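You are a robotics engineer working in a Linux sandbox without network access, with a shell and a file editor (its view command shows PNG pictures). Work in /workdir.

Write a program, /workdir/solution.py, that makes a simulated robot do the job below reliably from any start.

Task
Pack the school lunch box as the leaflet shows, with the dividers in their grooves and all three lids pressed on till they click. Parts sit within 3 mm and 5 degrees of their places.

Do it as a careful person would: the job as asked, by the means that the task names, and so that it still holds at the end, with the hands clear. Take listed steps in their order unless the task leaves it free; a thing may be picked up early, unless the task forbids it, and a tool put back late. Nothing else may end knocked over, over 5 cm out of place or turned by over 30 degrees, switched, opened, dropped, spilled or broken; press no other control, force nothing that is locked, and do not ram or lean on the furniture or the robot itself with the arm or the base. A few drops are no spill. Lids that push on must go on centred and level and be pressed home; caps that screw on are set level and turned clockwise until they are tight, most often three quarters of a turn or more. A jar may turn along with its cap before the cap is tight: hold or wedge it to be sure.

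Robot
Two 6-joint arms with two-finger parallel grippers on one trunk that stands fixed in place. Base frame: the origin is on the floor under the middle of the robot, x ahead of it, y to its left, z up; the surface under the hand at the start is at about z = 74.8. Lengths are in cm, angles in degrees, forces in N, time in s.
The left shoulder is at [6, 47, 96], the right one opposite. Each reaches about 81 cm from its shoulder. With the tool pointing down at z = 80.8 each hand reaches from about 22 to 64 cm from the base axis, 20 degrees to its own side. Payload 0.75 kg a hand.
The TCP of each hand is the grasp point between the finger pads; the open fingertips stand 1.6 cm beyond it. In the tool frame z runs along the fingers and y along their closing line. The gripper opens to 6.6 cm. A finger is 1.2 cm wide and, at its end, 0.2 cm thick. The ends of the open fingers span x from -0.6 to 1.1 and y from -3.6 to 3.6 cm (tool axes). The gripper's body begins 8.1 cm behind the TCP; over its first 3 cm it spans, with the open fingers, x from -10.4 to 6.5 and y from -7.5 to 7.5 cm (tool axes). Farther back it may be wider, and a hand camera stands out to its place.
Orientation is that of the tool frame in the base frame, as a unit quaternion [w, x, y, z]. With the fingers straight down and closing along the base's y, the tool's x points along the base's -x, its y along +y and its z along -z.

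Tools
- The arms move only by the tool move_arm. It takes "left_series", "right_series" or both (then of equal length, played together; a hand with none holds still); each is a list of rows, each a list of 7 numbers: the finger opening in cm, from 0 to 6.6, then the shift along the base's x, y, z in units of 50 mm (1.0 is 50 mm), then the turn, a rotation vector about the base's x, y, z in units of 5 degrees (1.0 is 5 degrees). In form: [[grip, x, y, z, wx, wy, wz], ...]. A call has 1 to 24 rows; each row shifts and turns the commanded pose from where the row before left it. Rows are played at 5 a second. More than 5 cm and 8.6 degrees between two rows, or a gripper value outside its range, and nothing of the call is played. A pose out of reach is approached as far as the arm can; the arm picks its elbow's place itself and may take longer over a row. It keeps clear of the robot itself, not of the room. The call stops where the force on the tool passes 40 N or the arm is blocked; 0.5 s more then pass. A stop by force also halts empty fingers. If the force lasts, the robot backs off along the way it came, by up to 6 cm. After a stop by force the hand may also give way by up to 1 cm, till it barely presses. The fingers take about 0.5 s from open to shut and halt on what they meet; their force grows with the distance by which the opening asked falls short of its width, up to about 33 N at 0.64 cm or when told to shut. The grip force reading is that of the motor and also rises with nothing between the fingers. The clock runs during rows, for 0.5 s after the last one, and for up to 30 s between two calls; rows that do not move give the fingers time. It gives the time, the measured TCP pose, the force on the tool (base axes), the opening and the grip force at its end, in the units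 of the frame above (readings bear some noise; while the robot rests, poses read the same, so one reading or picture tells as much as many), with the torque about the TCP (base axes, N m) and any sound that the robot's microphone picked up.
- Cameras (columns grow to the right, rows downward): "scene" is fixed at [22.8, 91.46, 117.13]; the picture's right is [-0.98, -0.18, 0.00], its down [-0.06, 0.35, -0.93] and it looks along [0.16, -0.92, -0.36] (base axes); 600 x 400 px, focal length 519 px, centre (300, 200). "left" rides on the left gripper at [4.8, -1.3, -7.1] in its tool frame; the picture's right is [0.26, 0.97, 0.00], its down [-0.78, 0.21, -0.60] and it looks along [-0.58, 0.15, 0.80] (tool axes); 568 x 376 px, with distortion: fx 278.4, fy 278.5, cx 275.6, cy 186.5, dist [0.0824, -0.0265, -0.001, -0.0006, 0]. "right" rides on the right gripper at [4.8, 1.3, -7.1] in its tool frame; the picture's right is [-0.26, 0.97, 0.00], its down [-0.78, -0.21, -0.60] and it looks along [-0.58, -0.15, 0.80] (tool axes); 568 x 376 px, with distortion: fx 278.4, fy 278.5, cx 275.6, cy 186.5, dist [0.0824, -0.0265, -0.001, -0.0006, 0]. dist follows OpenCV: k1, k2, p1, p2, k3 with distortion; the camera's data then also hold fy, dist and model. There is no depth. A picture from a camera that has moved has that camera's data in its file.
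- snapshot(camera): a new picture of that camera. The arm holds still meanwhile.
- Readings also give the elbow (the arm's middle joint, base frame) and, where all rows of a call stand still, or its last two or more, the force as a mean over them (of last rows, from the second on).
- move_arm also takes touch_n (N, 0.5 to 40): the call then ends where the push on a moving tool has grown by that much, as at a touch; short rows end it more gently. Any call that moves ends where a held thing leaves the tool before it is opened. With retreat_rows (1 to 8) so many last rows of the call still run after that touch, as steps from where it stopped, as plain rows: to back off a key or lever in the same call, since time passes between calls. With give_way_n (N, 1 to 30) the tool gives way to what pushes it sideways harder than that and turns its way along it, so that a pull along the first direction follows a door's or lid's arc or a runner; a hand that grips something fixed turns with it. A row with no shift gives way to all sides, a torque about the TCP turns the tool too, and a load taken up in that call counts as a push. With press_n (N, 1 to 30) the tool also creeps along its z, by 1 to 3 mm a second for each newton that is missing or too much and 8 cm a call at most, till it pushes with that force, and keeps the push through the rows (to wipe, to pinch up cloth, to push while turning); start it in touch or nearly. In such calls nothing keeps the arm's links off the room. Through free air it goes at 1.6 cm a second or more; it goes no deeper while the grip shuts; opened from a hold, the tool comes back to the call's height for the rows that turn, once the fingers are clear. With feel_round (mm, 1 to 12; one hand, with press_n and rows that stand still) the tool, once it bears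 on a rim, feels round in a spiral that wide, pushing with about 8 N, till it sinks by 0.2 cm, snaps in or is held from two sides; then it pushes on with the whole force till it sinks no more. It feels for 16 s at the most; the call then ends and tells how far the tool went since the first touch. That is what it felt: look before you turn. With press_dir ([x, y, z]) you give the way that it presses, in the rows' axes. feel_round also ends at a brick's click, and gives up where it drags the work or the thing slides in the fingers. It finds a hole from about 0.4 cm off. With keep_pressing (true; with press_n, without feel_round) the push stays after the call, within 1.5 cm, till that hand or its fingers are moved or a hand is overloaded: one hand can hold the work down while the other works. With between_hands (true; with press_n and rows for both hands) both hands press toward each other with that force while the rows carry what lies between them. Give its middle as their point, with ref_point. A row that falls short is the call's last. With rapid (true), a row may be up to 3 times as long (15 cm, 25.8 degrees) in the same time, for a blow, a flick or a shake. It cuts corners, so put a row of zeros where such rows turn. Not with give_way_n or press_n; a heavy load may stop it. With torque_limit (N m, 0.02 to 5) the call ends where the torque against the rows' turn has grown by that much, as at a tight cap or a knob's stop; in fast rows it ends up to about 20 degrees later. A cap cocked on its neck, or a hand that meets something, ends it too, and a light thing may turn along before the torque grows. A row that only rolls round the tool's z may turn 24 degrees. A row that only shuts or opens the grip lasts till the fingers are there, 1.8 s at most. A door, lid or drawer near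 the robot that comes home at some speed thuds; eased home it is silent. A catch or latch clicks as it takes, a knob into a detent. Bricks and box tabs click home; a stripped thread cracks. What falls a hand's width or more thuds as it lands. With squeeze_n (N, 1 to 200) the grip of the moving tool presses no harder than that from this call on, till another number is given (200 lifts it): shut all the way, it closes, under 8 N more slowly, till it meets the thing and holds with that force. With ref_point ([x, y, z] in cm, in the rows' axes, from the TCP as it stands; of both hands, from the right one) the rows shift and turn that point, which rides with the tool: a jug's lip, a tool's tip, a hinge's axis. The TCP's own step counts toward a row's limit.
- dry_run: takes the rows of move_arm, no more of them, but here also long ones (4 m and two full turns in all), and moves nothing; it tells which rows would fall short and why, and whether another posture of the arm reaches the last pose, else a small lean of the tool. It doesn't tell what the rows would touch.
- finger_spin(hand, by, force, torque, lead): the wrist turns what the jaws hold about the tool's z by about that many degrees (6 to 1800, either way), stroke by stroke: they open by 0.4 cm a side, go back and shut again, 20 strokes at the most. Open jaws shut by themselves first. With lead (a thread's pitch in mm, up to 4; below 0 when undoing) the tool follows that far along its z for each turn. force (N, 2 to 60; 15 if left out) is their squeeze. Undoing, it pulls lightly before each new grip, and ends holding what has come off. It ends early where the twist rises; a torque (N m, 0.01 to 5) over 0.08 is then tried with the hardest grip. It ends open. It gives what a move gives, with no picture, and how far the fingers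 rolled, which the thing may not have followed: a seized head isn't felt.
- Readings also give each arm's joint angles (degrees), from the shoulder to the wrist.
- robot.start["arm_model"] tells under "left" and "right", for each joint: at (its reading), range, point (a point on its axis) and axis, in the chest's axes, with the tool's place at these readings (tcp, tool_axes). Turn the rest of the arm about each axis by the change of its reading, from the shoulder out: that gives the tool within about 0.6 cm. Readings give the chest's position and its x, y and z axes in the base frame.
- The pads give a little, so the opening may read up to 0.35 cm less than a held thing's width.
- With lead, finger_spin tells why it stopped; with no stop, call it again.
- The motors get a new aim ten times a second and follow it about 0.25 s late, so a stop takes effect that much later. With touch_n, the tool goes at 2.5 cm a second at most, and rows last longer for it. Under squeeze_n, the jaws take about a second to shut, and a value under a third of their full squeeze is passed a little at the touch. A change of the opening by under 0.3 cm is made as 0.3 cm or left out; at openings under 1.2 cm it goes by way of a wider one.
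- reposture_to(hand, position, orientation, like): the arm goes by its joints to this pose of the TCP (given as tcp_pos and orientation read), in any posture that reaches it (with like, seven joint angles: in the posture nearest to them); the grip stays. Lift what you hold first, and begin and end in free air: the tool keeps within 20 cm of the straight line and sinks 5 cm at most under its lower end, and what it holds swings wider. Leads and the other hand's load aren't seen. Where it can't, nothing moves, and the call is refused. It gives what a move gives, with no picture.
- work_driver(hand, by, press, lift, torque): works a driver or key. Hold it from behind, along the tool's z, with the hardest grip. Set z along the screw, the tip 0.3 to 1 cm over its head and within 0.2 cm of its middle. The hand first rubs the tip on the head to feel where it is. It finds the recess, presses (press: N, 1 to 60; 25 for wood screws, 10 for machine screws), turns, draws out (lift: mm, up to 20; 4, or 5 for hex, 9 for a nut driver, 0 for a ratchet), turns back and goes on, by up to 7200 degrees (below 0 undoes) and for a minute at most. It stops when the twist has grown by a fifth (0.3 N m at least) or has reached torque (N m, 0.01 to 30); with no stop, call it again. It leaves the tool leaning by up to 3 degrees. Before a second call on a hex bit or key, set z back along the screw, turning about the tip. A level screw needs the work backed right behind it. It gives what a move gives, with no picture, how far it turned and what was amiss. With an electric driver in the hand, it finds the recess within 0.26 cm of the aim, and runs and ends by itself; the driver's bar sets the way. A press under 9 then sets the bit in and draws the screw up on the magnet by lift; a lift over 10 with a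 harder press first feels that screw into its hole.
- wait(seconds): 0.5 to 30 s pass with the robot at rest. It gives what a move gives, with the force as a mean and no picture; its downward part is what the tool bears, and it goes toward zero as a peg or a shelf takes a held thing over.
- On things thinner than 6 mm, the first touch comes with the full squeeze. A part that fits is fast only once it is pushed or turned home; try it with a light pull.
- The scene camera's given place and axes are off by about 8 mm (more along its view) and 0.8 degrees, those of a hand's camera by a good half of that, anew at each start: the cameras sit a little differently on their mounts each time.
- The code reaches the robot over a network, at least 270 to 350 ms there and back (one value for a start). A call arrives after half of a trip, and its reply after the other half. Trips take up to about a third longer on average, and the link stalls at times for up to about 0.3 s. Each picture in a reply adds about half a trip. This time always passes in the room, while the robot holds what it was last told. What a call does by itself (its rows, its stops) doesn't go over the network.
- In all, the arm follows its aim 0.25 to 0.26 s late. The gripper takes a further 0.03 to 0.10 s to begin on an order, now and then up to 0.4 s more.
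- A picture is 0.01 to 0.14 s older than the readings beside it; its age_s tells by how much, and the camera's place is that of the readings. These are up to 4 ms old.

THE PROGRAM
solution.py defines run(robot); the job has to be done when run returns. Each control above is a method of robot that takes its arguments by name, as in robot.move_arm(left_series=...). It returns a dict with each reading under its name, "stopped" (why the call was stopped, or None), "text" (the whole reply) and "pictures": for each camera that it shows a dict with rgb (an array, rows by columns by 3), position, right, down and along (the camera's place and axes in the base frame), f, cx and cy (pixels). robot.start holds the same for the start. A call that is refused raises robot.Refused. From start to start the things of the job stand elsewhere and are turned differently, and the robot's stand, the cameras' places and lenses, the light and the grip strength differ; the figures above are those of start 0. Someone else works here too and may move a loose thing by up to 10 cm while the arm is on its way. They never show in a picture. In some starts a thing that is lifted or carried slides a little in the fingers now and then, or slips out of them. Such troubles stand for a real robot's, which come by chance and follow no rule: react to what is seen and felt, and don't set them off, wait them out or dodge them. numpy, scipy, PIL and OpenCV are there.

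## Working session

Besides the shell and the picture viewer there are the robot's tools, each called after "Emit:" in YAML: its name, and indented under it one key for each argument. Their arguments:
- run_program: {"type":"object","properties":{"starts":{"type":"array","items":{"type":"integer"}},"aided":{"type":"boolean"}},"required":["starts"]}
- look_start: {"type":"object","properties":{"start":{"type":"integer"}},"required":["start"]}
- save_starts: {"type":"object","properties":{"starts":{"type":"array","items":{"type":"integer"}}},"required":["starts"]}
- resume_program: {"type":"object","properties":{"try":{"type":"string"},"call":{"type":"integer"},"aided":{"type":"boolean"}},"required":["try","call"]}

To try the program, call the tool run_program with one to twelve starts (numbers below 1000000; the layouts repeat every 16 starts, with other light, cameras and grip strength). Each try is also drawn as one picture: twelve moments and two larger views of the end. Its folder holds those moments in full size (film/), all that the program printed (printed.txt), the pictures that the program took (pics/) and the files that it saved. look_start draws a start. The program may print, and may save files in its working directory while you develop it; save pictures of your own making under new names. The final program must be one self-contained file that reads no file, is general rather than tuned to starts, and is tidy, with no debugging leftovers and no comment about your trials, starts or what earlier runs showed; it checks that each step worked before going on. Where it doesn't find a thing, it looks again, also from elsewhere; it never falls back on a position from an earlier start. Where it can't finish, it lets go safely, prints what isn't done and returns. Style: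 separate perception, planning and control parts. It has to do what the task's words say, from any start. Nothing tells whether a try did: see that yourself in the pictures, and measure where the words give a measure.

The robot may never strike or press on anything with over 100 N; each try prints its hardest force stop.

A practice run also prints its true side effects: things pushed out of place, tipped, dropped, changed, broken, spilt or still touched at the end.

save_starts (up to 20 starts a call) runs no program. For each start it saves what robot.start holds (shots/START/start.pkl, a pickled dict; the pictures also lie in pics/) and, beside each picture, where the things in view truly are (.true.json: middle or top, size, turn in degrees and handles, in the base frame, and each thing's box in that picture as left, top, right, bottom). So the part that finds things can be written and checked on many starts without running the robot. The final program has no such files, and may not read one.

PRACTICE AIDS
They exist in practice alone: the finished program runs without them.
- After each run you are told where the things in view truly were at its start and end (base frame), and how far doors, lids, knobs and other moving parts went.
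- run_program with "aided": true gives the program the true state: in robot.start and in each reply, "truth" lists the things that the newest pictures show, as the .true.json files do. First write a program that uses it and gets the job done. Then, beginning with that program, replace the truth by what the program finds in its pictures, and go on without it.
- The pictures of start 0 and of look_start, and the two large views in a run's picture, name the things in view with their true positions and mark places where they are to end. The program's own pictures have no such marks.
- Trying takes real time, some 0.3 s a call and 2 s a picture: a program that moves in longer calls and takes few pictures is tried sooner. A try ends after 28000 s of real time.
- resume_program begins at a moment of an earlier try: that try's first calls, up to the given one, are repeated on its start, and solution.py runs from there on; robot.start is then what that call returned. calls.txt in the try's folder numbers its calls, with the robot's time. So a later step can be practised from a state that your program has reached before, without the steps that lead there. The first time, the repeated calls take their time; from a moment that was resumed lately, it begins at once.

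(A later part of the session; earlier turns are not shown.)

```bash
cd /workdir && cat src/i_skills.py
```

```text
# =============================================================================
# Control: looking, taking, setting down and pressing
# =============================================================================
class Trouble(Exception):
    """A step didn't work out."""


def other(side):
    return SIDES[1 - SIDES.index(side)]


class Mover:
    """Moves the two arms about without touching anything, and takes their pictures."""

    def __init__(self, robot, scene):
        self.robot, self.scene = robot, scene
        self.arms = {side: Arm(robot, hand) for side, hand in scene.hands.items()}

    def check(self, arm, stopped):
        if stopped:
            raise Trouble(f"the {arm.side} arm was stopped: {stopped}")

    def go(self, arm, tool, pace=1.0):
        self.check(arm, arm.go(tool, pace))

    def cruising_height(self, arm, tool):
        """The TCP's height at which the hand and its load pass over everything."""
        tops = [apply(thing.pose, thing.kind.wire)[:, 2].max() for thing in self.scene.known()
                if not self.scene.holder(thing)]
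        points = np.vstack([solid.corners for solid in gripper(OPEN)])
        if arm.hand.held:
            points = np.vstack([points, apply(arm.hand.held.local, arm.hand.held.kind.wire)])
        return max(tops + [TABLE + 6.2]) + 1.8 - (points @ tool[2, :3]).min()

    def rise(self, arm, height=0.0):
        height = max(height, self.cruising_height(arm, arm.pose))
        if arm.pose[2, 3] < height - 0.5:
            self.go(arm, shifted(arm.pose, Z * (height - arm.pose[2, 3])), 1.5)
        if arm.adrift:
            arm.anchor(tool_at(arm.side, arm.joints.aim(arm.hand.flange.readings, 0)))

    def travel(self, arm, tool):
        """Go up, over and down to a pose; the other arm makes way if it has to."""
        height = max(self.cruising_height(arm, arm.pose), self.cruising_height(arm, tool))
        self.rise(arm, height)
        over = shifted(tool, Z * max(0, height - tool[2, 3]))
        path = self.route(arm, over)
        idle = self.arms[other(arm.side)]
        if not all(arms_apart(arm.side, step, idle.side, idle.pose) for step in path[::2] + [tool]):
            self.park(idle)
        self.check(arm, arm.follow(path, 2.5 if arm.hand.held else 3.5))
        if over[2, 3] > tool[2, 3]:
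            self.go(arm, tool, 1.5)

    def route(self, arm, goal):
        """A free way to a pose: the direct one, or one that draws the hand in first."""
        obstacles = Obstacles(self.scene)
        for share in (0, 0.25, 0.5):
            ends = [shifted(end, share * (SHOULDERS[arm.side] + 20 * X - end[:3, 3]) * [1, 1, 0])
                    for end in (arm.pose, goal)]
            middle = sweep(arm.side, *ends)
            if middle and all(obstacles.clearance(step, OPEN) > 0.3 for step in middle[1:-1:2]):
                return line(arm.pose, ends[0])[:-1] + middle + line(ends[1], goal)[1:]
        raise Trouble(f"the {arm.side} arm has no free way")

    def park(self, arm):
        sign = 1 if arm.side == "left" else -1
        home = pose((28, 38 * sign, 103), leaning(-20 * sign, 0))
        if gap(arm.pose, home)[0] > 2:
            self.rise(arm)
            self.check(arm, arm.follow(self.route(arm, home)))

    def view(self, arm):
        data, hand = self.robot.snapshot(camera=arm.side)["pictures"][arm.side], arm.hand
        picture = Picture(data)
        hand.read(joints_for(arm.side, picture.given @ inverse(camera_mount(arm.side))))
        self.scene.belief.doubt(hand.flex, [0.03, 0.03, 0.03, 0.06, 0.06, 0.06])
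        return View(self.scene, picture, hand.camera)

    def view_from(self, arm, target, distance, swing, lean, row=130):
        """A view of a target, or None if the arm can't get there."""
        tool = viewpoint(arm.hand, target, distance, swing, lean, row)
        if (posture_cost(arm.side, tool, 0) > 4 or tool[2, 3] < self.cruising_height(arm, tool) + 1
                or Obstacles(self.scene).clearance(tool, OPEN) < 1):
            return None
        self.travel(arm, tool)
        return self.view(arm)


class Surveyor:
    """Finds the things, and how the arms' readings are off."""
    ROUND_THE_BOX = [(34, 5, 10), (26, 37, 5), (26, -38, 10), (30, -13, -10), (24, 0, 25), (32, 42, 22),
                     (27, 17, -5), (30, -53, 20), (33, -23, 25), (34, 0, 25), (30, 17, 28), (38, 0, 25),
                     (37, 20, 30), (37, -20, 30), (43, 0, 22), (43, 30, 25), (43, -30, 25)]
    OVER_A_SIDE = [((-2, 29), 40, 0, 0), ((-13, 18), 32, 0, -10), ((-10, 36), 32, -35, -10), ((7, 27), 32, 20, 12),
                   ((-13, 2), 32, 0, 5), ((-2, 27), 36, -50, 0), ((-4, 30), 36, 50, 0), ((4, 40), 30, 0, 10),
                   ((0, 0), 36, 0, 15), ((-12, 48), 30, 30, -10), ((-12, 28), 26, 60, 0), ((8, 12), 34, 0, 22)]

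    def __init__(self, mover):
        self.mover, self.scene = mover, mover.scene
        self.middle = None

    def begin(self):
        for arm in self.mover.arms.values():
            self.mover.park(arm)
        first = self.find_box()
        for side in (first, other(first)):
            self.calibrate(self.mover.arms[side])
        self.middle = self.scene.box.place
        self.find_mats()
        self.look_around(self.scene.parts)

    def find_box(self):
        box = self.scene.box
        box.sightings = 0
        for (x, y), swing, side in itertools.product([(46, 0), (46, 20), (46, -20), (58, 0), (34, 0)], (0, 35), SIDES):
            view = self.mover.view_from(self.mover.arms[side], np.array([x, y, TABLE]), 42, swing, 12, 150)
            if view:
                self.scene.search(view, [box], np.array([x, y]), 35)
            if box.sightings:
                return side
        raise Trouble("the box isn't to be seen")

    def calibrate(self, arm):
        """Pictures of the box from several sides tell where the hand's camera and fingers truly are."""
        pictures, sightings, located = [], 0, False
        for distance, swing, lean in self.ROUND_THE_BOX:
            view = self.mover.view_from(arm, self.scene.box.place + Z, distance, swing, lean)
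            if view:
                sightings += bool(self.scene.follow(view, self.scene.box))
                pictures.append(view.picture)
                located = located or (len(pictures) > 3 and self.scene.locate_fingers(arm.hand, pictures))
            if sightings > 4 and located:
                return
        if sightings < 2:
            raise Trouble(f"the {arm.side} hand can't be calibrated on the box")

    def views(self, near=None):
        """Views of the table from one place after another, first of one spot if given, and what each is aimed at."""
        places = [(side, self.middle + (x, y * sign, 2), *manner) for (x, y), *manner in self.OVER_A_SIDE
                  for side, sign in (("left", 1), ("right", -1))]
        if near is not None:
            side = min(SIDES, key=lambda side: np.linalg.norm(near - SHOULDERS[side]))
            places = [(side, np.r_[near[:2], TABLE + 2], *manner) for manner in self.ROUND_THE_BOX[:12:2]] + places
        for side, target, *manner in places:
            view = self.mover.view_from(self.mover.arms[side], target, *manner, 160)
            if view:
                yield view, target

    def find_mats(self):
        table_map = TableMap()
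        for count, (view, _) in enumerate(self.views(), 1):
            self.scene.track(view, self.scene.box)
            table_map.add(view)
            if count >= 4 and self.scene.settle_mats(table_map):
                return
        raise Trouble("the board and the tray aren't to be seen")

    def look_around(self, things, near=None):
        """Look till each of some things has been seen twice; False if one wasn't seen at all."""
        scene = self.scene
        for view, target in self.views(near):
            for thing in scene.known():
                if scene.track(view, thing) is False and thing in things:
                    thing.sightings = max(min(thing.sightings, 3) - 2, 0)
            scene.search(view, [thing for thing in things if not thing.sightings], target, 35)
            if all(thing.sightings > 1 for thing in things):
                break
        return all(thing.sightings for thing in things)


class Handler:
    """Takes things, sets them down, drags and presses them."""
    CLOSE_BY = [(24, 0, 0), (26, 0, 12), (30, 0, 20), (36, 0, 25), (42, 0, 25)]

    def __init__(self, mover):
        self.mover, self.scene, self.arms = mover, mover.scene, mover.arms

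    @property
    def clicks(self):
        return sum(arm.clicks for arm in self.arms.values())

    def look(self, arm, thing, afresh=False):
        """Track the box, a thing and its neighbours; whether the thing showed, or None if the picture can't tell."""
        view, scene = self.mover.view(arm), self.scene
        near = [part for part in scene.known() if np.linalg.norm(part.place - thing.place) < part.kind.radius + 11]
        seen = {part: scene.follow(view, part) for part in dict.fromkeys([scene.box, thing, *near])}
        if afresh and scene.reconsider(view, thing):
            return True
        return seen[thing]

    def inspect(self, thing):
        """Look at a thing from above with both hands, and from more sides if that leaves doubt."""
        verdicts = []
        for arm in self.arms.values():
            self.mover.rise(arm)
        for turned, arm in itertools.product((0, 45, -45), self.arms.values()):
            tools = [viewpoint(arm.hand, thing.middle, distance, swing + turned, lean, 150)
                     for distance, swing, lean in self.CLOSE_BY]
            tool = next((tool for tool in tools if posture_cost(arm.side, tool, 0) < 3), None)
            if tool is not None:
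                self.mover.travel(arm, tool)
                verdicts.append(self.look(arm, thing))
            if abs(verdicts.count(True) - verdicts.count(False)) > 1:
                break
        if verdicts.count(True) <= verdicts.count(False):
            self.lose(thing)

    def lose(self, thing):
        thing.sightings = 0
        raise Trouble(f"the {thing.kind.name} isn't where it should be")

    def post(self, arm, points):
        """Bring the idle hand to where it can watch, unless it sees well enough already."""
        idle = self.arms[other(arm.side)]
        tool = plan_post(self.scene, idle.hand, arm.hand, points)
        if tool is None:
            self.mover.park(idle)
            return None
        distance, angle = gap(idle.pose, tool)
        if distance > 1.5 or angle > 5:
            self.mover.rise(idle)
            path = self.mover.route(idle, tool)
            if not all(arms_apart(idle.side, step, arm.side, arm.pose) for step in path[::2]):
                self.mover.park(idle)
                path = self.mover.route(idle, tool)
            self.mover.check(idle, idle.follow(path))
        return idle

    def close_in(self, thing, grasp):
        """Bring the open fingers round a thing, looking twice on the way; False if the grasp no longer fits."""
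        arm, planned, verdicts = self.arms[grasp.side], grasp.tool_on(thing), []
        self.mover.rise(arm)
        arm.set_grip(grasp.opening, squeeze_n=200)
        self.mover.travel(arm, shifted(planned, Z * RISE))
        for height in (thing.kind.height + 1.2 - apply(grasp.hold, FINGERTIP)[2], 0):
            verdicts.append(self.look(arm, thing, afresh=not verdicts and thing.kind is not BOX and not thing.parent))
            if verdicts[-1] is False or verdicts == [None, None]:
                self.lose(thing)
            tool = grasp.tool_on(thing)
            distance, angle = gap(tool, planned)
            if distance > 1.5 or angle > 10 or Obstacles(self.scene, [thing]).clearance(tool, grasp.opening) < -0.2:
                return False
            self.mover.go(arm, shifted(tool, Z * height))
        return True

    def shut(self, arm, thing, grasp):
        grip = GRIPS[thing.kind]
        arm.set_grip(0, 9 if grip.squeeze < 20 else 4, squeeze_n=grip.squeeze)
        if not max(grip.width - 0.7 - 0.6 * grip.spare, 0.08) < arm.hand.opening < grip.width + 0.45:
            arm.set_grip(grasp.opening, 4)
            self.lose(thing)

    def take(self, thing, grasp, lift=2.0):
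        """Grip a thing and lift it; False if that has to be planned anew."""
        arm = self.arms[grasp.side]
        if not self.close_in(thing, grasp):
            return False
        self.shut(arm, thing, grasp)
        off = step_of(grasp.hold @ inverse(arm.pose) @ thing.pose @ grasp.first_turn) * [1, 0, 1, 0, 1, 0]
        self.scene.belief.reset(thing, arm.hand.tool, inverse(grasp.hold) @ nudge(off), [0.12, 0.05, 0.12, 0.6, 1.5, 0.6])
        arm.hand.held = thing
        self.mover.go(arm, shifted(arm.pose, Z * lift), 0.7)
        self.check_hold(arm)
        return True

    def check_hold(self, arm):
        """Look at the held thing; the opening tells whether it is still there."""
        thing = arm.hand.held
        if arm.hand.opening < max(GRIPS[thing.kind].width - 2, 0.05):
            self.scene.belief.attach(thing, None)
            arm.hand.held = None
            arm.set_grip(OPEN, squeeze_n=200)
            self.lose(thing)
        self.look(arm, thing)

    def servo(self, arm, goal, offset, tolerance, watcher):
        """Bring the held thing to a pose in a goal's frame, by what both cameras show."""
        thing = arm.hand.held
        for attempt in range(4):
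            self.check_hold(arm)
            if watcher:
                self.look(watcher, thing)
            miss = step_of(inverse(goal.pose @ offset) @ thing.pose)
            lever = DEG * thing.kind.radius * (1 if thing.kind.period else 0.5)
            if max(np.abs(miss[:2]).max(), abs(miss[2]) / 2, np.abs(miss[3:]).max() * lever) < tolerance:
                break
            if attempt < 3:
                self.mover.go(arm, goal.pose @ offset @ inverse(thing.local), 0.5)
        return miss

    def carry(self, arm, goal, offset):
        """Take the held thing to a pose in a goal's frame, where the other hand can watch it."""
        thing, watcher = arm.hand.held, None
        for _ in range(3):
            tool = goal.pose @ offset @ inverse(thing.local)
            if posture_cost(arm.side, tool, 2) == np.inf:
                break
            self.mover.travel(arm, shifted(tool, Z * max(self.mover.cruising_height(arm, tool) - tool[2, 3], 0)))
            self.check_hold(arm)
            if goal.base:
                watcher = self.post(arm, apply(goal.pose @ offset, thing.kind.wire[::10]))
            if watcher:
                self.look(watcher, thing)
            tool = goal.pose @ offset @ inverse(thing.local)
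            if np.linalg.norm((tool - arm.pose)[:2, 3]) < 1.5:
                self.mover.go(arm, tool)
                return watcher
        raise Trouble(f"the {thing.kind.name} can't be brought to its place")

    def let_go(self, arm, goal, fall):
        """Open the fingers a little and draw them up; the thing is then believed at its goal's height."""
        thing, grip = arm.hand.held, GRIPS[arm.hand.held.kind]
        off = step_of(inverse(goal.pose) @ thing.pose) * [1, 1, 0, 0, 0, 1]
        arm.set_grip(min(grip.release, arm.hand.opening + 1.3), 5)
        arm.hand.held = None
        slack = 0.12 + 0.1 * fall
        self.scene.belief.reset(thing, goal.base, goal.local @ nudge(off), [slack, slack, 0.1, 0.7, 0.7, 1 + fall])
        self.mover.go(arm, shifted(arm.pose, Z * 3.0), 0.7)
        self.mover.rise(arm)

    def set_down(self, arm, goal, over):
        """Lower the held thing from a height over its goal as far as the fingers fit, and let go."""
        thing, grip = arm.hand.held, GRIPS[arm.hand.held.kind]
        watcher = self.carry(arm, goal, pose(Z * over))
        if goal.base:
            self.servo(arm, goal, pose(Z * over), 0.1 if thing.kind in LIDS else 0.15, watcher)
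        fall = min(Obstacles(self.scene).drop(goal.pose @ inverse(thing.local), grip.release), over)
        if goal.base and fall + 0.6 < over and thing.kind not in LIDS:
            self.mover.go(arm, goal.pose @ pose(Z * (fall + 0.5)) @ inverse(thing.local), 0.7)
            self.servo(arm, goal, pose(Z * (fall + 0.5)), 0.1, watcher)
        self.mover.check(arm, arm.go(goal.pose @ pose(Z * (fall + 0.05)) @ inverse(thing.local), 0.4, free=False))
        self.let_go(arm, goal, fall)

    def shift(self, thing, goal):
        """Put right a thing that stands a little off its goal; False if the fingers don't fit round it."""
        goal = goal.nearest(thing)
        grasp = plan_shift(self.scene, thing, goal.pose)
        if grasp is None or not self.take(thing, grasp, 0.15):
            return False
        arm, goal = self.arms[grasp.side], goal.turned(grasp.last_turn)
        watcher = self.post(arm, apply(goal.pose, thing.kind.wire[::10]))
        self.servo(arm, goal, pose(Z * 0.1), 0.09, watcher)
        self.let_go(arm, goal, 0)
        return True

    def slot_in(self, arm, goal):
        """Put a divider in its grooves: one corner goes first and feels for the wall, which lines up the other."""
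        thing = arm.hand.held
        half, rim = thing.kind.wire[:, 0].max(), BOX.height - BOX_FLOOR
        if thing.kind is LONG_DIVIDER:
            lead = np.sign(goal.pose[0, 0])
        else:
            lead = np.sign(goal.local[1, 0] * goal.local[1, 3])

        def tipped(angle, past, depth):
            """The leading edge is that far past its place where it crosses the rim, and that deep under it."""
            return pose((lead * (half + past), 0, rim), about_y(lead * angle)) @ pose((-lead * half, 0, -depth))

        angle = 0.65 / half / DEG
        watcher = self.carry(arm, goal, tipped(angle, -0.2, -0.6))
        self.servo(arm, goal, tipped(angle, -0.2, -0.6), 0.1, watcher)
        to_tool = inverse(thing.local)
        self.mover.go(arm, goal.pose @ tipped(angle, -0.15, 0.7) @ to_tool, 0.4)
        steps = [tipped(angle, 0.25, 0.7), tipped(angle / 2, 0.33, 0.75), tipped(0, 0.38, 0.9), tipped(0, 0.33, 1.6)]
        self.mover.check(arm, arm.follow([arm.pose] + [goal.pose @ step @ to_tool for step in steps], 0.15, False))
        self.scene.belief.doubt(self.scene.box, [0.25, 0.25, 0, 0, 0, 0.7])
        self.scene.belief.doubt(thing, [0.05, 0, 0.05, 0, 1.0, 0])
        if watcher:
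            self.look(watcher, thing)
        self.check_hold(arm)
        miss = step_of(inverse(goal.pose) @ thing.pose)
        if abs(miss[4]) * DEG * half > 0.3 or miss[2] > rim - 1.0 or abs(miss[1]) > 0.35:
            raise Trouble(f"the {thing.kind.name} missed its grooves")
        self.mover.check(arm, arm.go(shifted(arm.pose, Z * (0.1 - miss[2])), 0.5, free=False))
        self.let_go(arm, goal, 0)

    def drag(self, goal):
        """Slide the box to a goal by one of its walls."""
        box, grasp = self.scene.box, plan_drag(self.scene, goal)
        if grasp is None:
            raise Trouble("the box can't be gripped")
        if not self.close_in(box, grasp):
            return
        arm = self.arms[grasp.side]
        self.shut(arm, box, grasp)
        on_hand = inverse(arm.pose) @ box.pose
        stopped = arm.go(goal @ inverse(on_hand), 0.8, free=False)
        reached = arm.pose @ on_hand
        self.scene.belief.reset(box, None, flat_pose(*reached[:2, 3], TABLE, yaw_of(reached)), Scene.FLAT * [1, 1, 1, 1, 1, 0.6])
        arm.set_grip(grasp.opening, 4)
        self.mover.check(arm, stopped)
        self.inspect(box)

    def touch(self, thing, point):
        """Set the shut fingers of the better arm on a point of a thing's top."""
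        plan = plan_touch(self.scene, apply(thing.pose, point), [thing])
        if plan is None:
            raise Trouble(f"the {thing.kind.name} can't be reached with a fingertip")
        arm, on_thing = self.arms[plan[0]], inverse(thing.pose) @ plan[1]
        self.mover.rise(arm)
        arm.set_grip(0, squeeze_n=200)
        self.mover.travel(arm, shifted(plan[1], Z * 1.5))
        if self.look(arm, thing) is False or gap(thing.pose @ on_thing, plan[1])[0] > 1.5:
            self.lose(thing)
        self.mover.go(arm, shifted(thing.pose @ on_thing, Z * 0.4), 0.5)
        self.mover.check(arm, arm.go(shifted(thing.pose @ on_thing, Z * -0.15), 0.3, free=False))
        return arm

    def withdraw(self, arm):
        self.mover.go(arm, shifted(arm.pose, Z * 2.0), 0.7)
        self.mover.rise(arm)
        arm.set_grip(OPEN)

    def press(self, lid, forces):
        """Press on the middle of a lid, harder each time, till it clicks."""
        arm, clicks = self.touch(lid, Z * lid.kind.height), self.clicks
        for force in forces:
            if arm.push(force) or self.clicks > clicks:
                break
        self.scene.belief.doubt(lid, [0.1, 0.1, 0.2, 1, 1, 0])
        self.scene.belief.doubt(lid.parent, [0.15, 0.15, 0, 0, 0, 0])
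        self.withdraw(arm)

    def slide(self, thing, point, shift):
        """Slide a flat thing along under a fingertip."""
        arm = self.touch(thing, point)
        start = shifted(arm.pose, Z * -0.3)
        stopped = arm.follow(line(arm.pose, start)[:-1] + line(start, shifted(start, shift)), 0.6, False)
        thing.local = shifted(thing.local, shift @ (thing.parent.pose[:3, :3] if thing.parent else np.eye(3)))
        self.scene.belief.doubt(thing, Scene.FLAT * [1, 1, 0, 0, 0, 1])
        self.withdraw(arm)
        self.mover.check(arm, stopped)
        self.inspect(thing)
```

```bash
cd /workdir && cat src/j_job.py dev/trace.py dev/build.sh dev/x6.py dev/ed.py dev/nt.sh
```

```text
# =============================================================================
# The job
# =============================================================================
class Step:
    """A step of the leaflet: a kind, and its place in the box, whose x points away from the robot."""

    def __init__(self, kind, x, y, z, yaw=0, on=BOX, closed=None):
        self.kind, self.local, self.on, self.closed = kind, flat_pose(x, y, z, yaw), on, closed
        self.thing, self.aim, self.done = None, None, False
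        self.shifts = self.presses = self.clicks = 0


def leaflet():
    on_block, on_pot = BOX_FLOOR + FREEZER_BLOCK.height, BOX_FLOOR + POT_LID_SEAT
    return [Step(LONG_DIVIDER, 0, 3.6, BOX_FLOOR), Step(LONG_DIVIDER, 0, -3.6, BOX_FLOOR, 180),
            Step(SHORT_DIVIDER, 0, 7.125, BOX_FLOOR, 90), Step(SHORT_DIVIDER, 0, -7.125, BOX_FLOOR, 90),
            Step(FREEZER_BLOCK, 0, 0, BOX_FLOOR),
            Step(SANDWICH, 3.5, 0, on_block), Step(SANDWICH, -3.5, 0, on_block),
            Step(PURPLE_POT, 3.83, 7.13, BOX_FLOOR), Step(YELLOW_POT, -3.83, 7.13, BOX_FLOOR),
            Step(PURPLE_LID, 3.83, 7.13, on_pot, on=PURPLE_POT, closed=CLOSED_PURPLE_POT),
            Step(YELLOW_LID, -3.83, 7.13, on_pot, on=YELLOW_POT, closed=CLOSED_YELLOW_POT),
            Step(MUFFIN, 3.83, -7.13, BOX_FLOOR), Step(SATSUMA, -3.83, -7.13, BOX_FLOOR),
            Step(BOX_LID, 0, 0, 3.9, 90)]


class Job:
    """Works through the leaflet. Each move is chosen by what was last seen, so that mishaps are made good."""
    MOVES = 16  # at most, for one step
    PRESSES = [(10, 15, 20, 26), (26, 33), (42,), (50,)]

    def __init__(self, robot):
        self.steps = leaflet()
        self.scene = Scene([step.kind for step in self.steps])
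        self.mover = Mover(robot, self.scene)
        self.surveyor, self.handler = Surveyor(self.mover), Handler(self.mover)
        self.station = self.tray = self.origin = None
        self.shunned = []

    def work(self):
        self.persist(self.survey, "the things aren't to be found")
        for step in self.steps:
            self.pack(step)

    def persist(self, move, complaint):
        """Make one move after another till one tells that all is well."""
        for _ in range(self.MOVES):
            try:
                if move():
                    return
            except Trouble as trouble:
                print(f"Going on after a mishap: {trouble}.")
        raise Trouble(complaint)

    def survey(self):
        self.surveyor.begin()
        stands = [thing.place for thing in self.scene.known() if thing.kind in DIVIDERS + (BOX_LID,)]
        if stands:
            self.tray = min(self.scene.mats, key=lambda mat: np.linalg.norm(mat.place - np.mean(stands, 0)))
        return bool(stands)

    def pack(self, step):
        self.persist(lambda: self.advance(step), f"the {step.kind.name} can't be put in its place")
        step.done = True
        if step.closed:
            pot_step = self.step_of(step.on)
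            pot_step.thing.kind, pot_step.shifts, step.thing.sightings = step.closed, 0, 0
            self.pack(pot_step)

    def step_of(self, kind):
        return next(step for step in self.steps if step.kind is kind)

    def goal(self, step):
        if step.on is BOX:
            return Goal(self.scene.box, step.local)
        return Goal(self.step_of(step.on).thing, pose(Z * POT_LID_SEAT))

    def free_things(self, kind):
        taken = [step.thing for step in self.steps]
        return [thing for thing in self.scene.parts if thing.kind is kind and thing not in taken]

    def advance(self, step):
        """Make the next move of a step; True once nothing is left to do."""
        self.find_missing(step)
        if not self.settle_box():
            return False
        step.thing = step.thing or self.choose(step)
        thing, goal = step.thing, self.goal(step)
        sideways, height, turned, tilt = goal.miss(thing)
        if thing.kind in DIVIDERS:
            seated = sideways < 0.3 and height < 0.3 and max(turned, tilt) < 3.5
        else:
            seated = sideways < (0.35 if thing.kind in LIDS else 1.3) and height < 0.5 and tilt < 8
        if not seated or self.scene.holder(thing):
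            self.bring(step)
        elif thing.parent is not goal.base:
            self.scene.belief.attach(thing, goal.base)
        elif thing.kind in LIDS:
            return self.close(step)
        elif thing.kind not in DIVIDERS and (sideways > 0.18 + 0.02 * step.shifts or turned > 3.5) and step.shifts < 4:
            self.correct(step)
        else:
            return True
        return False

    def find_missing(self, step):
        """Empty the hands, and look for whatever this step needs and has no known place."""
        for arm in self.mover.arms.values():
            if arm.hand.held and arm.hand.held.kind not in DIVIDERS:
                self.put_back(arm)
        wanted = [self.scene.box, self.goal(step).base] + ([step.thing] if step.thing else self.free_things(step.kind))
        for thing in [thing for thing in wanted if not thing.sightings]:
            if not self.surveyor.look_around([thing], thing.place if thing.place.any() else None):
                raise Trouble(f"the {thing.kind.name} isn't to be seen")

    def settle_box(self):
        """Bring the box to where both arms reach well; True once it stands there."""
        box = self.scene.box
        if self.station is not None and gap(box.pose, self.station)[0] < 2.5 or any(
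                arm.hand.held for arm in self.mover.arms.values()):
            return True
        tasks = [(step.kind, [thing.pose for thing in [step.thing] + self.free_things(step.kind) if thing and thing.sightings],
                  step.local) for step in self.steps if not step.done]
        self.station = plan_station(self.scene, [task for task in tasks if task[1]], self.shunned)
        if gap(box.pose, self.station)[0] < 0.1:
            return True
        if self.clear(lane(box, self.station)):
            self.handler.drag(self.station)
        return False

    def choose(self, step):
        def cost(thing):
            grasp = plan_grasp(self.scene, thing, thing.pose, self.goal(step).pose)
            return grasp.cost if grasp else 100 + transfer_costs(thing.kind, thing.pose, self.goal(step).pose)[0]
        things = self.free_things(step.kind)
        return min(things, key=cost) if len(things) > 1 else things[0]

    def keep_free(self):
        """The areas where nothing is to be set down."""
        return [footprint(MAT, self.tray.pose), lane(self.scene.box, self.station)]

    def move_to(self, thing, spot, grasp):
        self.origin = Goal(None, thing.pose @ grasp.first_turn)
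        if self.handler.take(thing, grasp):
            self.handler.set_down(self.mover.arms[grasp.side], Goal(None, spot @ grasp.last_turn), 2.0)

    def put_back(self, arm):
        self.handler.set_down(arm, self.origin, 2.0)

    def clear(self, area, sparing=None):
        """Set aside one of the things in an area; True if there is none."""
        things = [thing for thing in in_the_way(self.scene, area) if thing is not sparing]
        plans = [(plan_rest(self.scene, thing, self.station @ self.step_of(thing.kind).local, self.keep_free() + [area],
                            gone=[self.scene.box, *self.scene.packed()]), thing) for thing in things]
        if plans:
            (_, spot, grasp), thing = min(plans, key=lambda plan: plan[0][0])
            if grasp is None:
                raise Trouble(f"the {thing.kind.name} is in the way and can't be set aside")
            self.move_to(thing, spot, grasp)
        return not plans

    def bring(self, step):
        """Take a step's thing to its place, or make a move that gets it within reach."""
        thing, goal, scene = step.thing, self.goal(step), self.scene
        holder = scene.holder(thing)
        if not holder:
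            grasp = plan_grasp(scene, thing, thing.pose, goal.pose)
            if thing.kind not in DIVIDERS and self.prepare(thing, goal, grasp):
                return
            if grasp is None:
                self.shunned, self.station = self.shunned + [scene.box.pose], None
                raise Trouble(f"the {thing.kind.name} can't be reached")
            self.origin, step.aim = Goal(None, thing.pose @ grasp.first_turn), goal.turned(grasp.last_turn)
            if not self.handler.take(thing, grasp):
                return
        arm = self.mover.arms[scene.holder(thing).side]
        step.clicks, step.shifts = self.handler.clicks, 0
        if thing.kind in DIVIDERS:
            self.handler.slot_in(arm, step.aim)
        else:
            over = 1.3 if thing.kind in LIDS else BOX.height + 0.6 - step.local[2, 3]
            self.handler.set_down(arm, step.aim, over)
        self.handler.inspect(thing)

    def prepare(self, thing, goal, grasp):
        """Where a grasp is poor or there is none, make a move that allows a better one; False if none does."""
        scene, cost = self.scene, grasp.cost if grasp else np.inf
        if cost < 9:
            return False
        relayed, spot, first = plan_rest(scene, thing, goal.pose, self.keep_free())
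        if relayed < NO_WAY_ON and relayed + EXTRA_MOVE + fall_cost(2.3) * (thing.kind is FREEZER_BLOCK) < cost:
            self.move_to(thing, spot, first)
            return True
        return grasp is None and self.unblock(thing, goal)

    def unblock(self, thing, goal):
        """Make a move for a thing that can't be gripped, or can't be handed on; False if there is none."""
        scene = self.scene
        if plan_grasp(scene, thing, thing.pose, thing.pose):
            loose = [part for part in scene.known() if part.kind not in DIVIDERS + (BOX, BOX_LID) and not part.parent]
            relayed, spot, _ = plan_rest(scene, thing, goal.pose, self.keep_free(), loose)
            areas = [footprint(thing.kind, spot, margin=margin) for margin in (2.5, 5)] if relayed < NO_WAY_ON else []
        elif thing.kind is FREEZER_BLOCK and handling_costs(thing.kind, thing.pose)[0] > 12:
            point, shift = plan_draw(thing)
            if self.clear(footprint(thing.kind, thing.pose, shifted(thing.pose, shift), margin=2.0), thing):
                self.handler.slide(thing, point, shift)
            return True
        else:
            areas = []
        areas += [footprint(thing.kind, thing.pose, margin=margin) for margin in (3, 7)]
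        return not all(self.clear(area, thing) for area in areas)

    def correct(self, step):
        """Shift a thing that stands in its compartment, but not close enough to its place."""
        thing, goal = step.thing, self.goal(step)
        step.shifts += 1
        if thing.kind is FREEZER_BLOCK:
            self.handler.slide(thing, Z * thing.kind.height, (goal.pose[:3, 3] - thing.place) * [1, 1, 0])
        elif self.handler.shift(thing, goal):
            self.handler.inspect(thing)

    def close(self, step):
        """Press a lid that lies on centred and level; True once it has clicked."""
        if self.handler.clicks > step.clicks:
            return True
        if step.presses >= len(self.PRESSES):
            step.presses = 0
            self.bring(step)
            return False
        step.presses += 1
        self.handler.press(step.thing, self.PRESSES[step.presses - 1])
        self.handler.inspect(step.thing)
        return False

    def stand_back(self):
        """Set down whatever is held, and take both hands away."""
        for arm in self.mover.arms.values():
            for move in [self.put_back] * bool(arm.hand.held) + [self.mover.park]:
                try:
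                    move(arm)
                except Trouble as trouble:
                    print(f"While standing back, {trouble}.")


def run(robot):
    job = Job(robot)
    try:
        job.work()
    except (Trouble, robot.Refused) as trouble:
        print(f"Giving up: {trouble}.")
    job.stand_back()
    left = [step.kind.name for step in job.steps if not step.done]
    print("Not done: " + ", ".join(left) + "." if left else "The lunch box is packed and closed.")


# ---------------------------------------------------------------- development tracing
import pickle, time, traceback
np.set_printoptions(precision=2, suppress=True, linewidth=200)
class Trace:
    NAMES={'lunch box':'teal lunch box','sandwich':'sandwich quarter','purple pot':'purple snack pot','yellow pot':'yellow snack pot','muffin':'chocolate muffin','box lid':'lunch box lid','closed purple pot':'purple snack pot','closed yellow pot':'yellow snack pot'}
    def __init__(s): s.f=open('notes.txt','w'); s.truth={}; s.log=[]; s.t=0; s.calls=0; s.depth=0; s.t0=time.time(); s.npic=0; s.scene=None
    def note(s,*a): print(f'{s.calls:4d} {s.t:5.0f}'+' '*s.depth,*a,file=s.f); s.f.flush()
    def take(s,r):
        names={t['name'] for t in r.get('truth',[])}
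        for n in names: s.truth[n]=[t for t in r['truth'] if t['name']==n]
    def true(s,thing):
        ts=s.truth.get(s.NAMES.get(thing.kind.name,thing.kind.name))
        return min(ts,key=lambda t:np.linalg.norm(np.array(t['centre'])-thing.middle)) if ts else None
    def rel(s,thing):
        t=s.true(thing); b=s.true(s.scene.box)
        if not t or not b: return ''
        B=flat_pose(*b['centre'][:2],74.8,b['yaw']+90)
        if thing is s.scene.box: return f"true {t['centre'][:2]} {t['yaw']+90:.0f} est {thing.place[:2]} {yaw_of(thing.pose):.1f}"
        L=inverse(s.scene.box.pose)@thing.pose
        return f"true {apply(inverse(B),t['centre'])} foot {t['foot_top_z'][0]-74.8:.1f} y{t['yaw']:.0f} t{t['tilt']} est {apply(inverse(s.scene.box.pose),thing.middle)} y{yaw_of(L):.1f} t{tilt_of(L):.1f}"
TR=Trace(); note=TR.note
class Spy:
    def __init__(s,robot): s.r=robot; s.start=robot.start; s.Refused=robot.Refused; TR.take(robot.start)
    def __getattr__(s,name):
        def call(**kw):
            r=getattr(s.r,name)(**kw); TR.calls+=name!='snapshot'; TR.t=r.get('t',TR.t); TR.take(r)
            if name=='snapshot': TR.npic+=1
            else:
                x=[l for l in r['text'].split('\n') if not l.startswith(('t:','left_','right_','chest','stops so','left joints allow','right joints allow')) and l.strip()]
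                if x: note('REPLY',' | '.join(x)[:330])
            return r
        return call
def short(v):
    if isinstance(v,Thing): return v.kind.name
    if isinstance(v,(Arm,Hand)): return v.side
    if isinstance(v,Grasp): y,l=yaw_and_lean(v.hold); return f'<{v.side} c{v.cost:.1f} at{v.hold[:2,3]} y{y:.0f} l{-l[1]:.0f} t{yaw_of(v.first_turn):.0f},{yaw_of(v.last_turn):.0f}>'
    if isinstance(v,Goal): return f'goal{v.local[:3,3]}'
    if isinstance(v,np.ndarray) and v.shape==(4,4): return f'P{v[:3,3]}'
    if isinstance(v,(list,tuple)): return '['+','.join(short(x) for x in v[:6])+']'
    if isinstance(v,(Scene,View)): return ''
    return str(v)[:60]
def traced(owner,name,after=None,head=True):
    f=owner[name] if isinstance(owner,dict) else getattr(owner,name); skip=0 if isinstance(owner,dict) else 1
    def g(*a,**k):
        if head: note(name,*[short(x) for x in a[skip:]]); TR.depth+=1
        try: r=f(*a,**k)
        except Exception as e:
            if head: TR.depth-=1; note('!!',name,repr(e)[:200])
            raise
        if head: TR.depth-=1
        if after: after(r,*a,**k)
        return r
    if isinstance(owner,dict): owner[name]=g
    else: setattr(owner,name,g)
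def _view(r,s,arm):
    sc=s.scene; TR.scene=sc; d=r.picture.data
    TR.log.append(dict(side=arm.side,call=TR.calls,c={**d,'rgb':cv2.imencode('.png',np.asarray(d['rgb']))[1]},cam=arm.hand.camera.pose,
        tools={k:(h.tool.pose,h.opening) for k,h in sc.hands.items()},things=[(t.kind.name,t.pose,t.sightings) for t in sc.things],truth=dict(TR.truth),mats=[m.pose for m in sc.mats]))
traced(Mover,'view',_view,False)
_fits=[]
def _fit(r,*a,**k): _fits.append(r)
traced(View,'fit',_fit,False)
def _track(r,s,view,thing):
    f=_fits[-1] if len(_fits)==1 else max(_fits[-2:],key=lambda f:f.matched); n=len(_fits); _fits.clear()
    if r is False or (r is None and f.expected>=20 and f.visible>=.2) or (r and s.holder(thing)):
        note(f'  #{len(TR.log)-1}',TR.log[-1]['side'][0],thing.kind.name,r,f'{f.matched}/{f.expected} v{f.visible:.2f}',TR.rel(thing) if r else '')
traced(Scene,'track',_track,False)
def _adopt(r,s,view,thing,c): _fits.clear(); note(f'  #{len(TR.log)-1} adopt',thing.kind.name,f'm{c[0]:.2f}',thing.place,f'y{yaw_of(thing.pose):.0f} t{tilt_of(thing.pose):.0f}',(TR.true(thing) or {}).get('centre',''))
traced(Scene,'adopt',_adopt,False)
traced(Scene,'locate_fingers',lambda r,s,h,p:note('fingers',r,step_of(inverse(camera_mount(h.side))@h.camera.local)),False)
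traced(TableMap,'mat',lambda r,*a:note('mat',r[0][:2,3],'%.0f %.2f'%(yaw_of(r[0]),r[1])),False)
traced(Scene,'settle_mats',lambda r,s,m:note('mats',r,'edges %.1f %.1f'%(s.near_edge,s.far_edge),[t['centre'] for n in ('white draining board','grey snack board') for t in TR.truth.get(n,[])]),False)
def _go(r,s,target,*a,**k):
    e=(s.pose-target)[:3,3]
    if np.abs(e).max()>.3: note('  go',s.side,'err',e,s.reply[s.side+'_ft_force'])
traced(Arm,'go',_go,False)
traced(Arm,'set_grip',lambda r,s,w,*a,**k:note('  grip',s.side,w,'->',s.hand.opening,s.reply[s.side+'_finger_force']) if w==0 else None,False)
traced(Arm,'push',lambda r,s,f:note('  push',f,s.pose[:3,3]),False)
traced(Arm,'anchor')
for n in ('take','set_down','slot_in','drag','shift','slide','press'): traced(Handler,n)
traced(Handler,'servo',lambda r,*a:note('  servo',r),False)
traced(Handler,'let_go',lambda r,s,arm,goal,fall:note('  let go, fall %.2f'%fall),False)
traced(Handler,'inspect',lambda r,s,t:note('INSPECT',t.kind.name,TR.rel(t)),False)
traced(Surveyor,'calibrate',lambda r,s,arm:note('offsets',arm.hand.flange.offsets,TR.rel(s.scene.box)))
traced(Surveyor,'look_around',lambda r,s,ts,*a,**k:note('found',r,[(t.kind.name,t.sightings) for t in ts if t.sightings<2]))
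traced(Job,'pack',lambda r,s,st:note('DONE',st.thing.kind.name,TR.rel(st.thing)),False)
for n in ('move_to','put_back'): traced(Job,n)
_print=print
def print(*a,**k):
    if 'file' not in k: note('PRINT',*a)
    if 'file' in k or not str(a[0]).startswith('Going on'): _print(*a,**k)
_run=run
def run(robot):
    try: _run(Spy(robot))
    except Exception: note(traceback.format_exc()); _print('CRASH',traceback.format_exc()[-600:])
    finally:
        note('END real',round(time.time()-TR.t0),'cpu',round(time.process_time()),'pictures',TR.npic); pickle.dump(TR.log,open('log.pkl','wb')); pickle.dump(TR.moves,open('moves.pkl','wb'))
TR.moves=[]
_follow=Arm.follow
def follow(s,path,pace=3.5,free=True,**k):
    rec=dict(side=s.side,call=TR.calls,start=s.hand.flange.readings.copy(),target=s.hand.readings_for(path[-1]),terms=s.joints.terms.copy(),free=free,pace=pace,held=s.hand.held and s.hand.held.kind.name)
    play=s.play
    def p(commands,**o): rec['commands']=np.array([joints_for(s.side,c) for c in commands]); return play(commands,**o)
    s.play=p
    try: r=_follow(s,path,pace,free,**k)
    finally: del s.play
    rec.update(end=s.hand.flange.readings.copy(),stopped=r,force=s.reply[s.side+'_ft_force']); TR.moves.append(rec); return r
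Arm.follow=follow
#!/bin/bash
cd /workdir
cat src/*.py dev/trace.py "$@" > solution.py && python3 -m py_compile solution.py && rm -rf __pycache__
def _run(robot):
    sc=Scene([]); M=Mover(robot,sc); D=[]
    for arm in M.arms.values(): M.park(arm)
    arm=M.arms['left']; T=pose((40,2,89),leaning(-30,15)); M.travel(arm,T)
    def rec(tag,snap=False):
        r=arm.reply; d=dict(tag=tag,cmd=joints_for('left',arm.command),q=arm.hand.flange.readings.copy(),raw=r['left_joint angles'],tcp=r['left_tcp_pos'],ori=r['left_orientation'],f=r['left_ft_force'])
        if snap:
            p=robot.snapshot(camera='left')['pictures']['left']; d['cam']={k:p[k] for k in ('position','right','down','along')}; d['qc']=joints_for('left',Picture(p).given@inverse(camera_mount('left')))
        D.append(d)
    for k in range(4): arm.play([arm.command]); rec('rest',True)
    q0=joints_for('left',arm.command)
    for j,step,n in ((0,.04,14),(1,.12,20),(2,.08,16),(4,.08,14)):
        for k in list(range(1,n+1))+list(range(n-1,-n-1,-1))+list(range(-n+1,1)):
            q=q0.copy(); q[j]+=k*step; arm.play([tool_at('left',q)]); rec(f'ramp{j}',k%7==0)
    pickle.dump(D,open('d.pkl','wb'))
def sub(path, old, new, count=1):
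    path='/workdir/src/'+[f for f in __import__('os').listdir('/workdir/src') if f.startswith(path)][0]
    s=open(path).read()
    assert s.count(old)>=1, (path, old)
    assert count!=1 or s.count(old)==1, (path, old, s.count(old))
    open(path,'w').write(s.replace(old,new))
def cut(path, start, end, new=''):
    path='/workdir/src/'+[f for f in __import__('os').listdir('/workdir/src') if f.startswith(path)][0]
    s=open(path).read(); assert s.count(start)==1,(start,s.count(start)); a=s.index(start); b=s.index(end,a+1) if end else len(s)
    open(path,'w').write(s[:a]+new+s[b:])
#!/bin/bash
# nt.sh run from to : notes without routine tracking lines
awk -v a=$2 -v b=$3 '$1>=a && $1<=b' /workdir/runs/$1/notes.txt | grep -v "servo\|  go \| True [0-9]*/\| None [0-9]*/\|  grip .* 0 -> 0.0\|^ *[0-9]* *[0-9]* DONE" | sed 's/the commanded pose is now the measured one//; s/  */ /g' | cut -c1-${4:-170}
```

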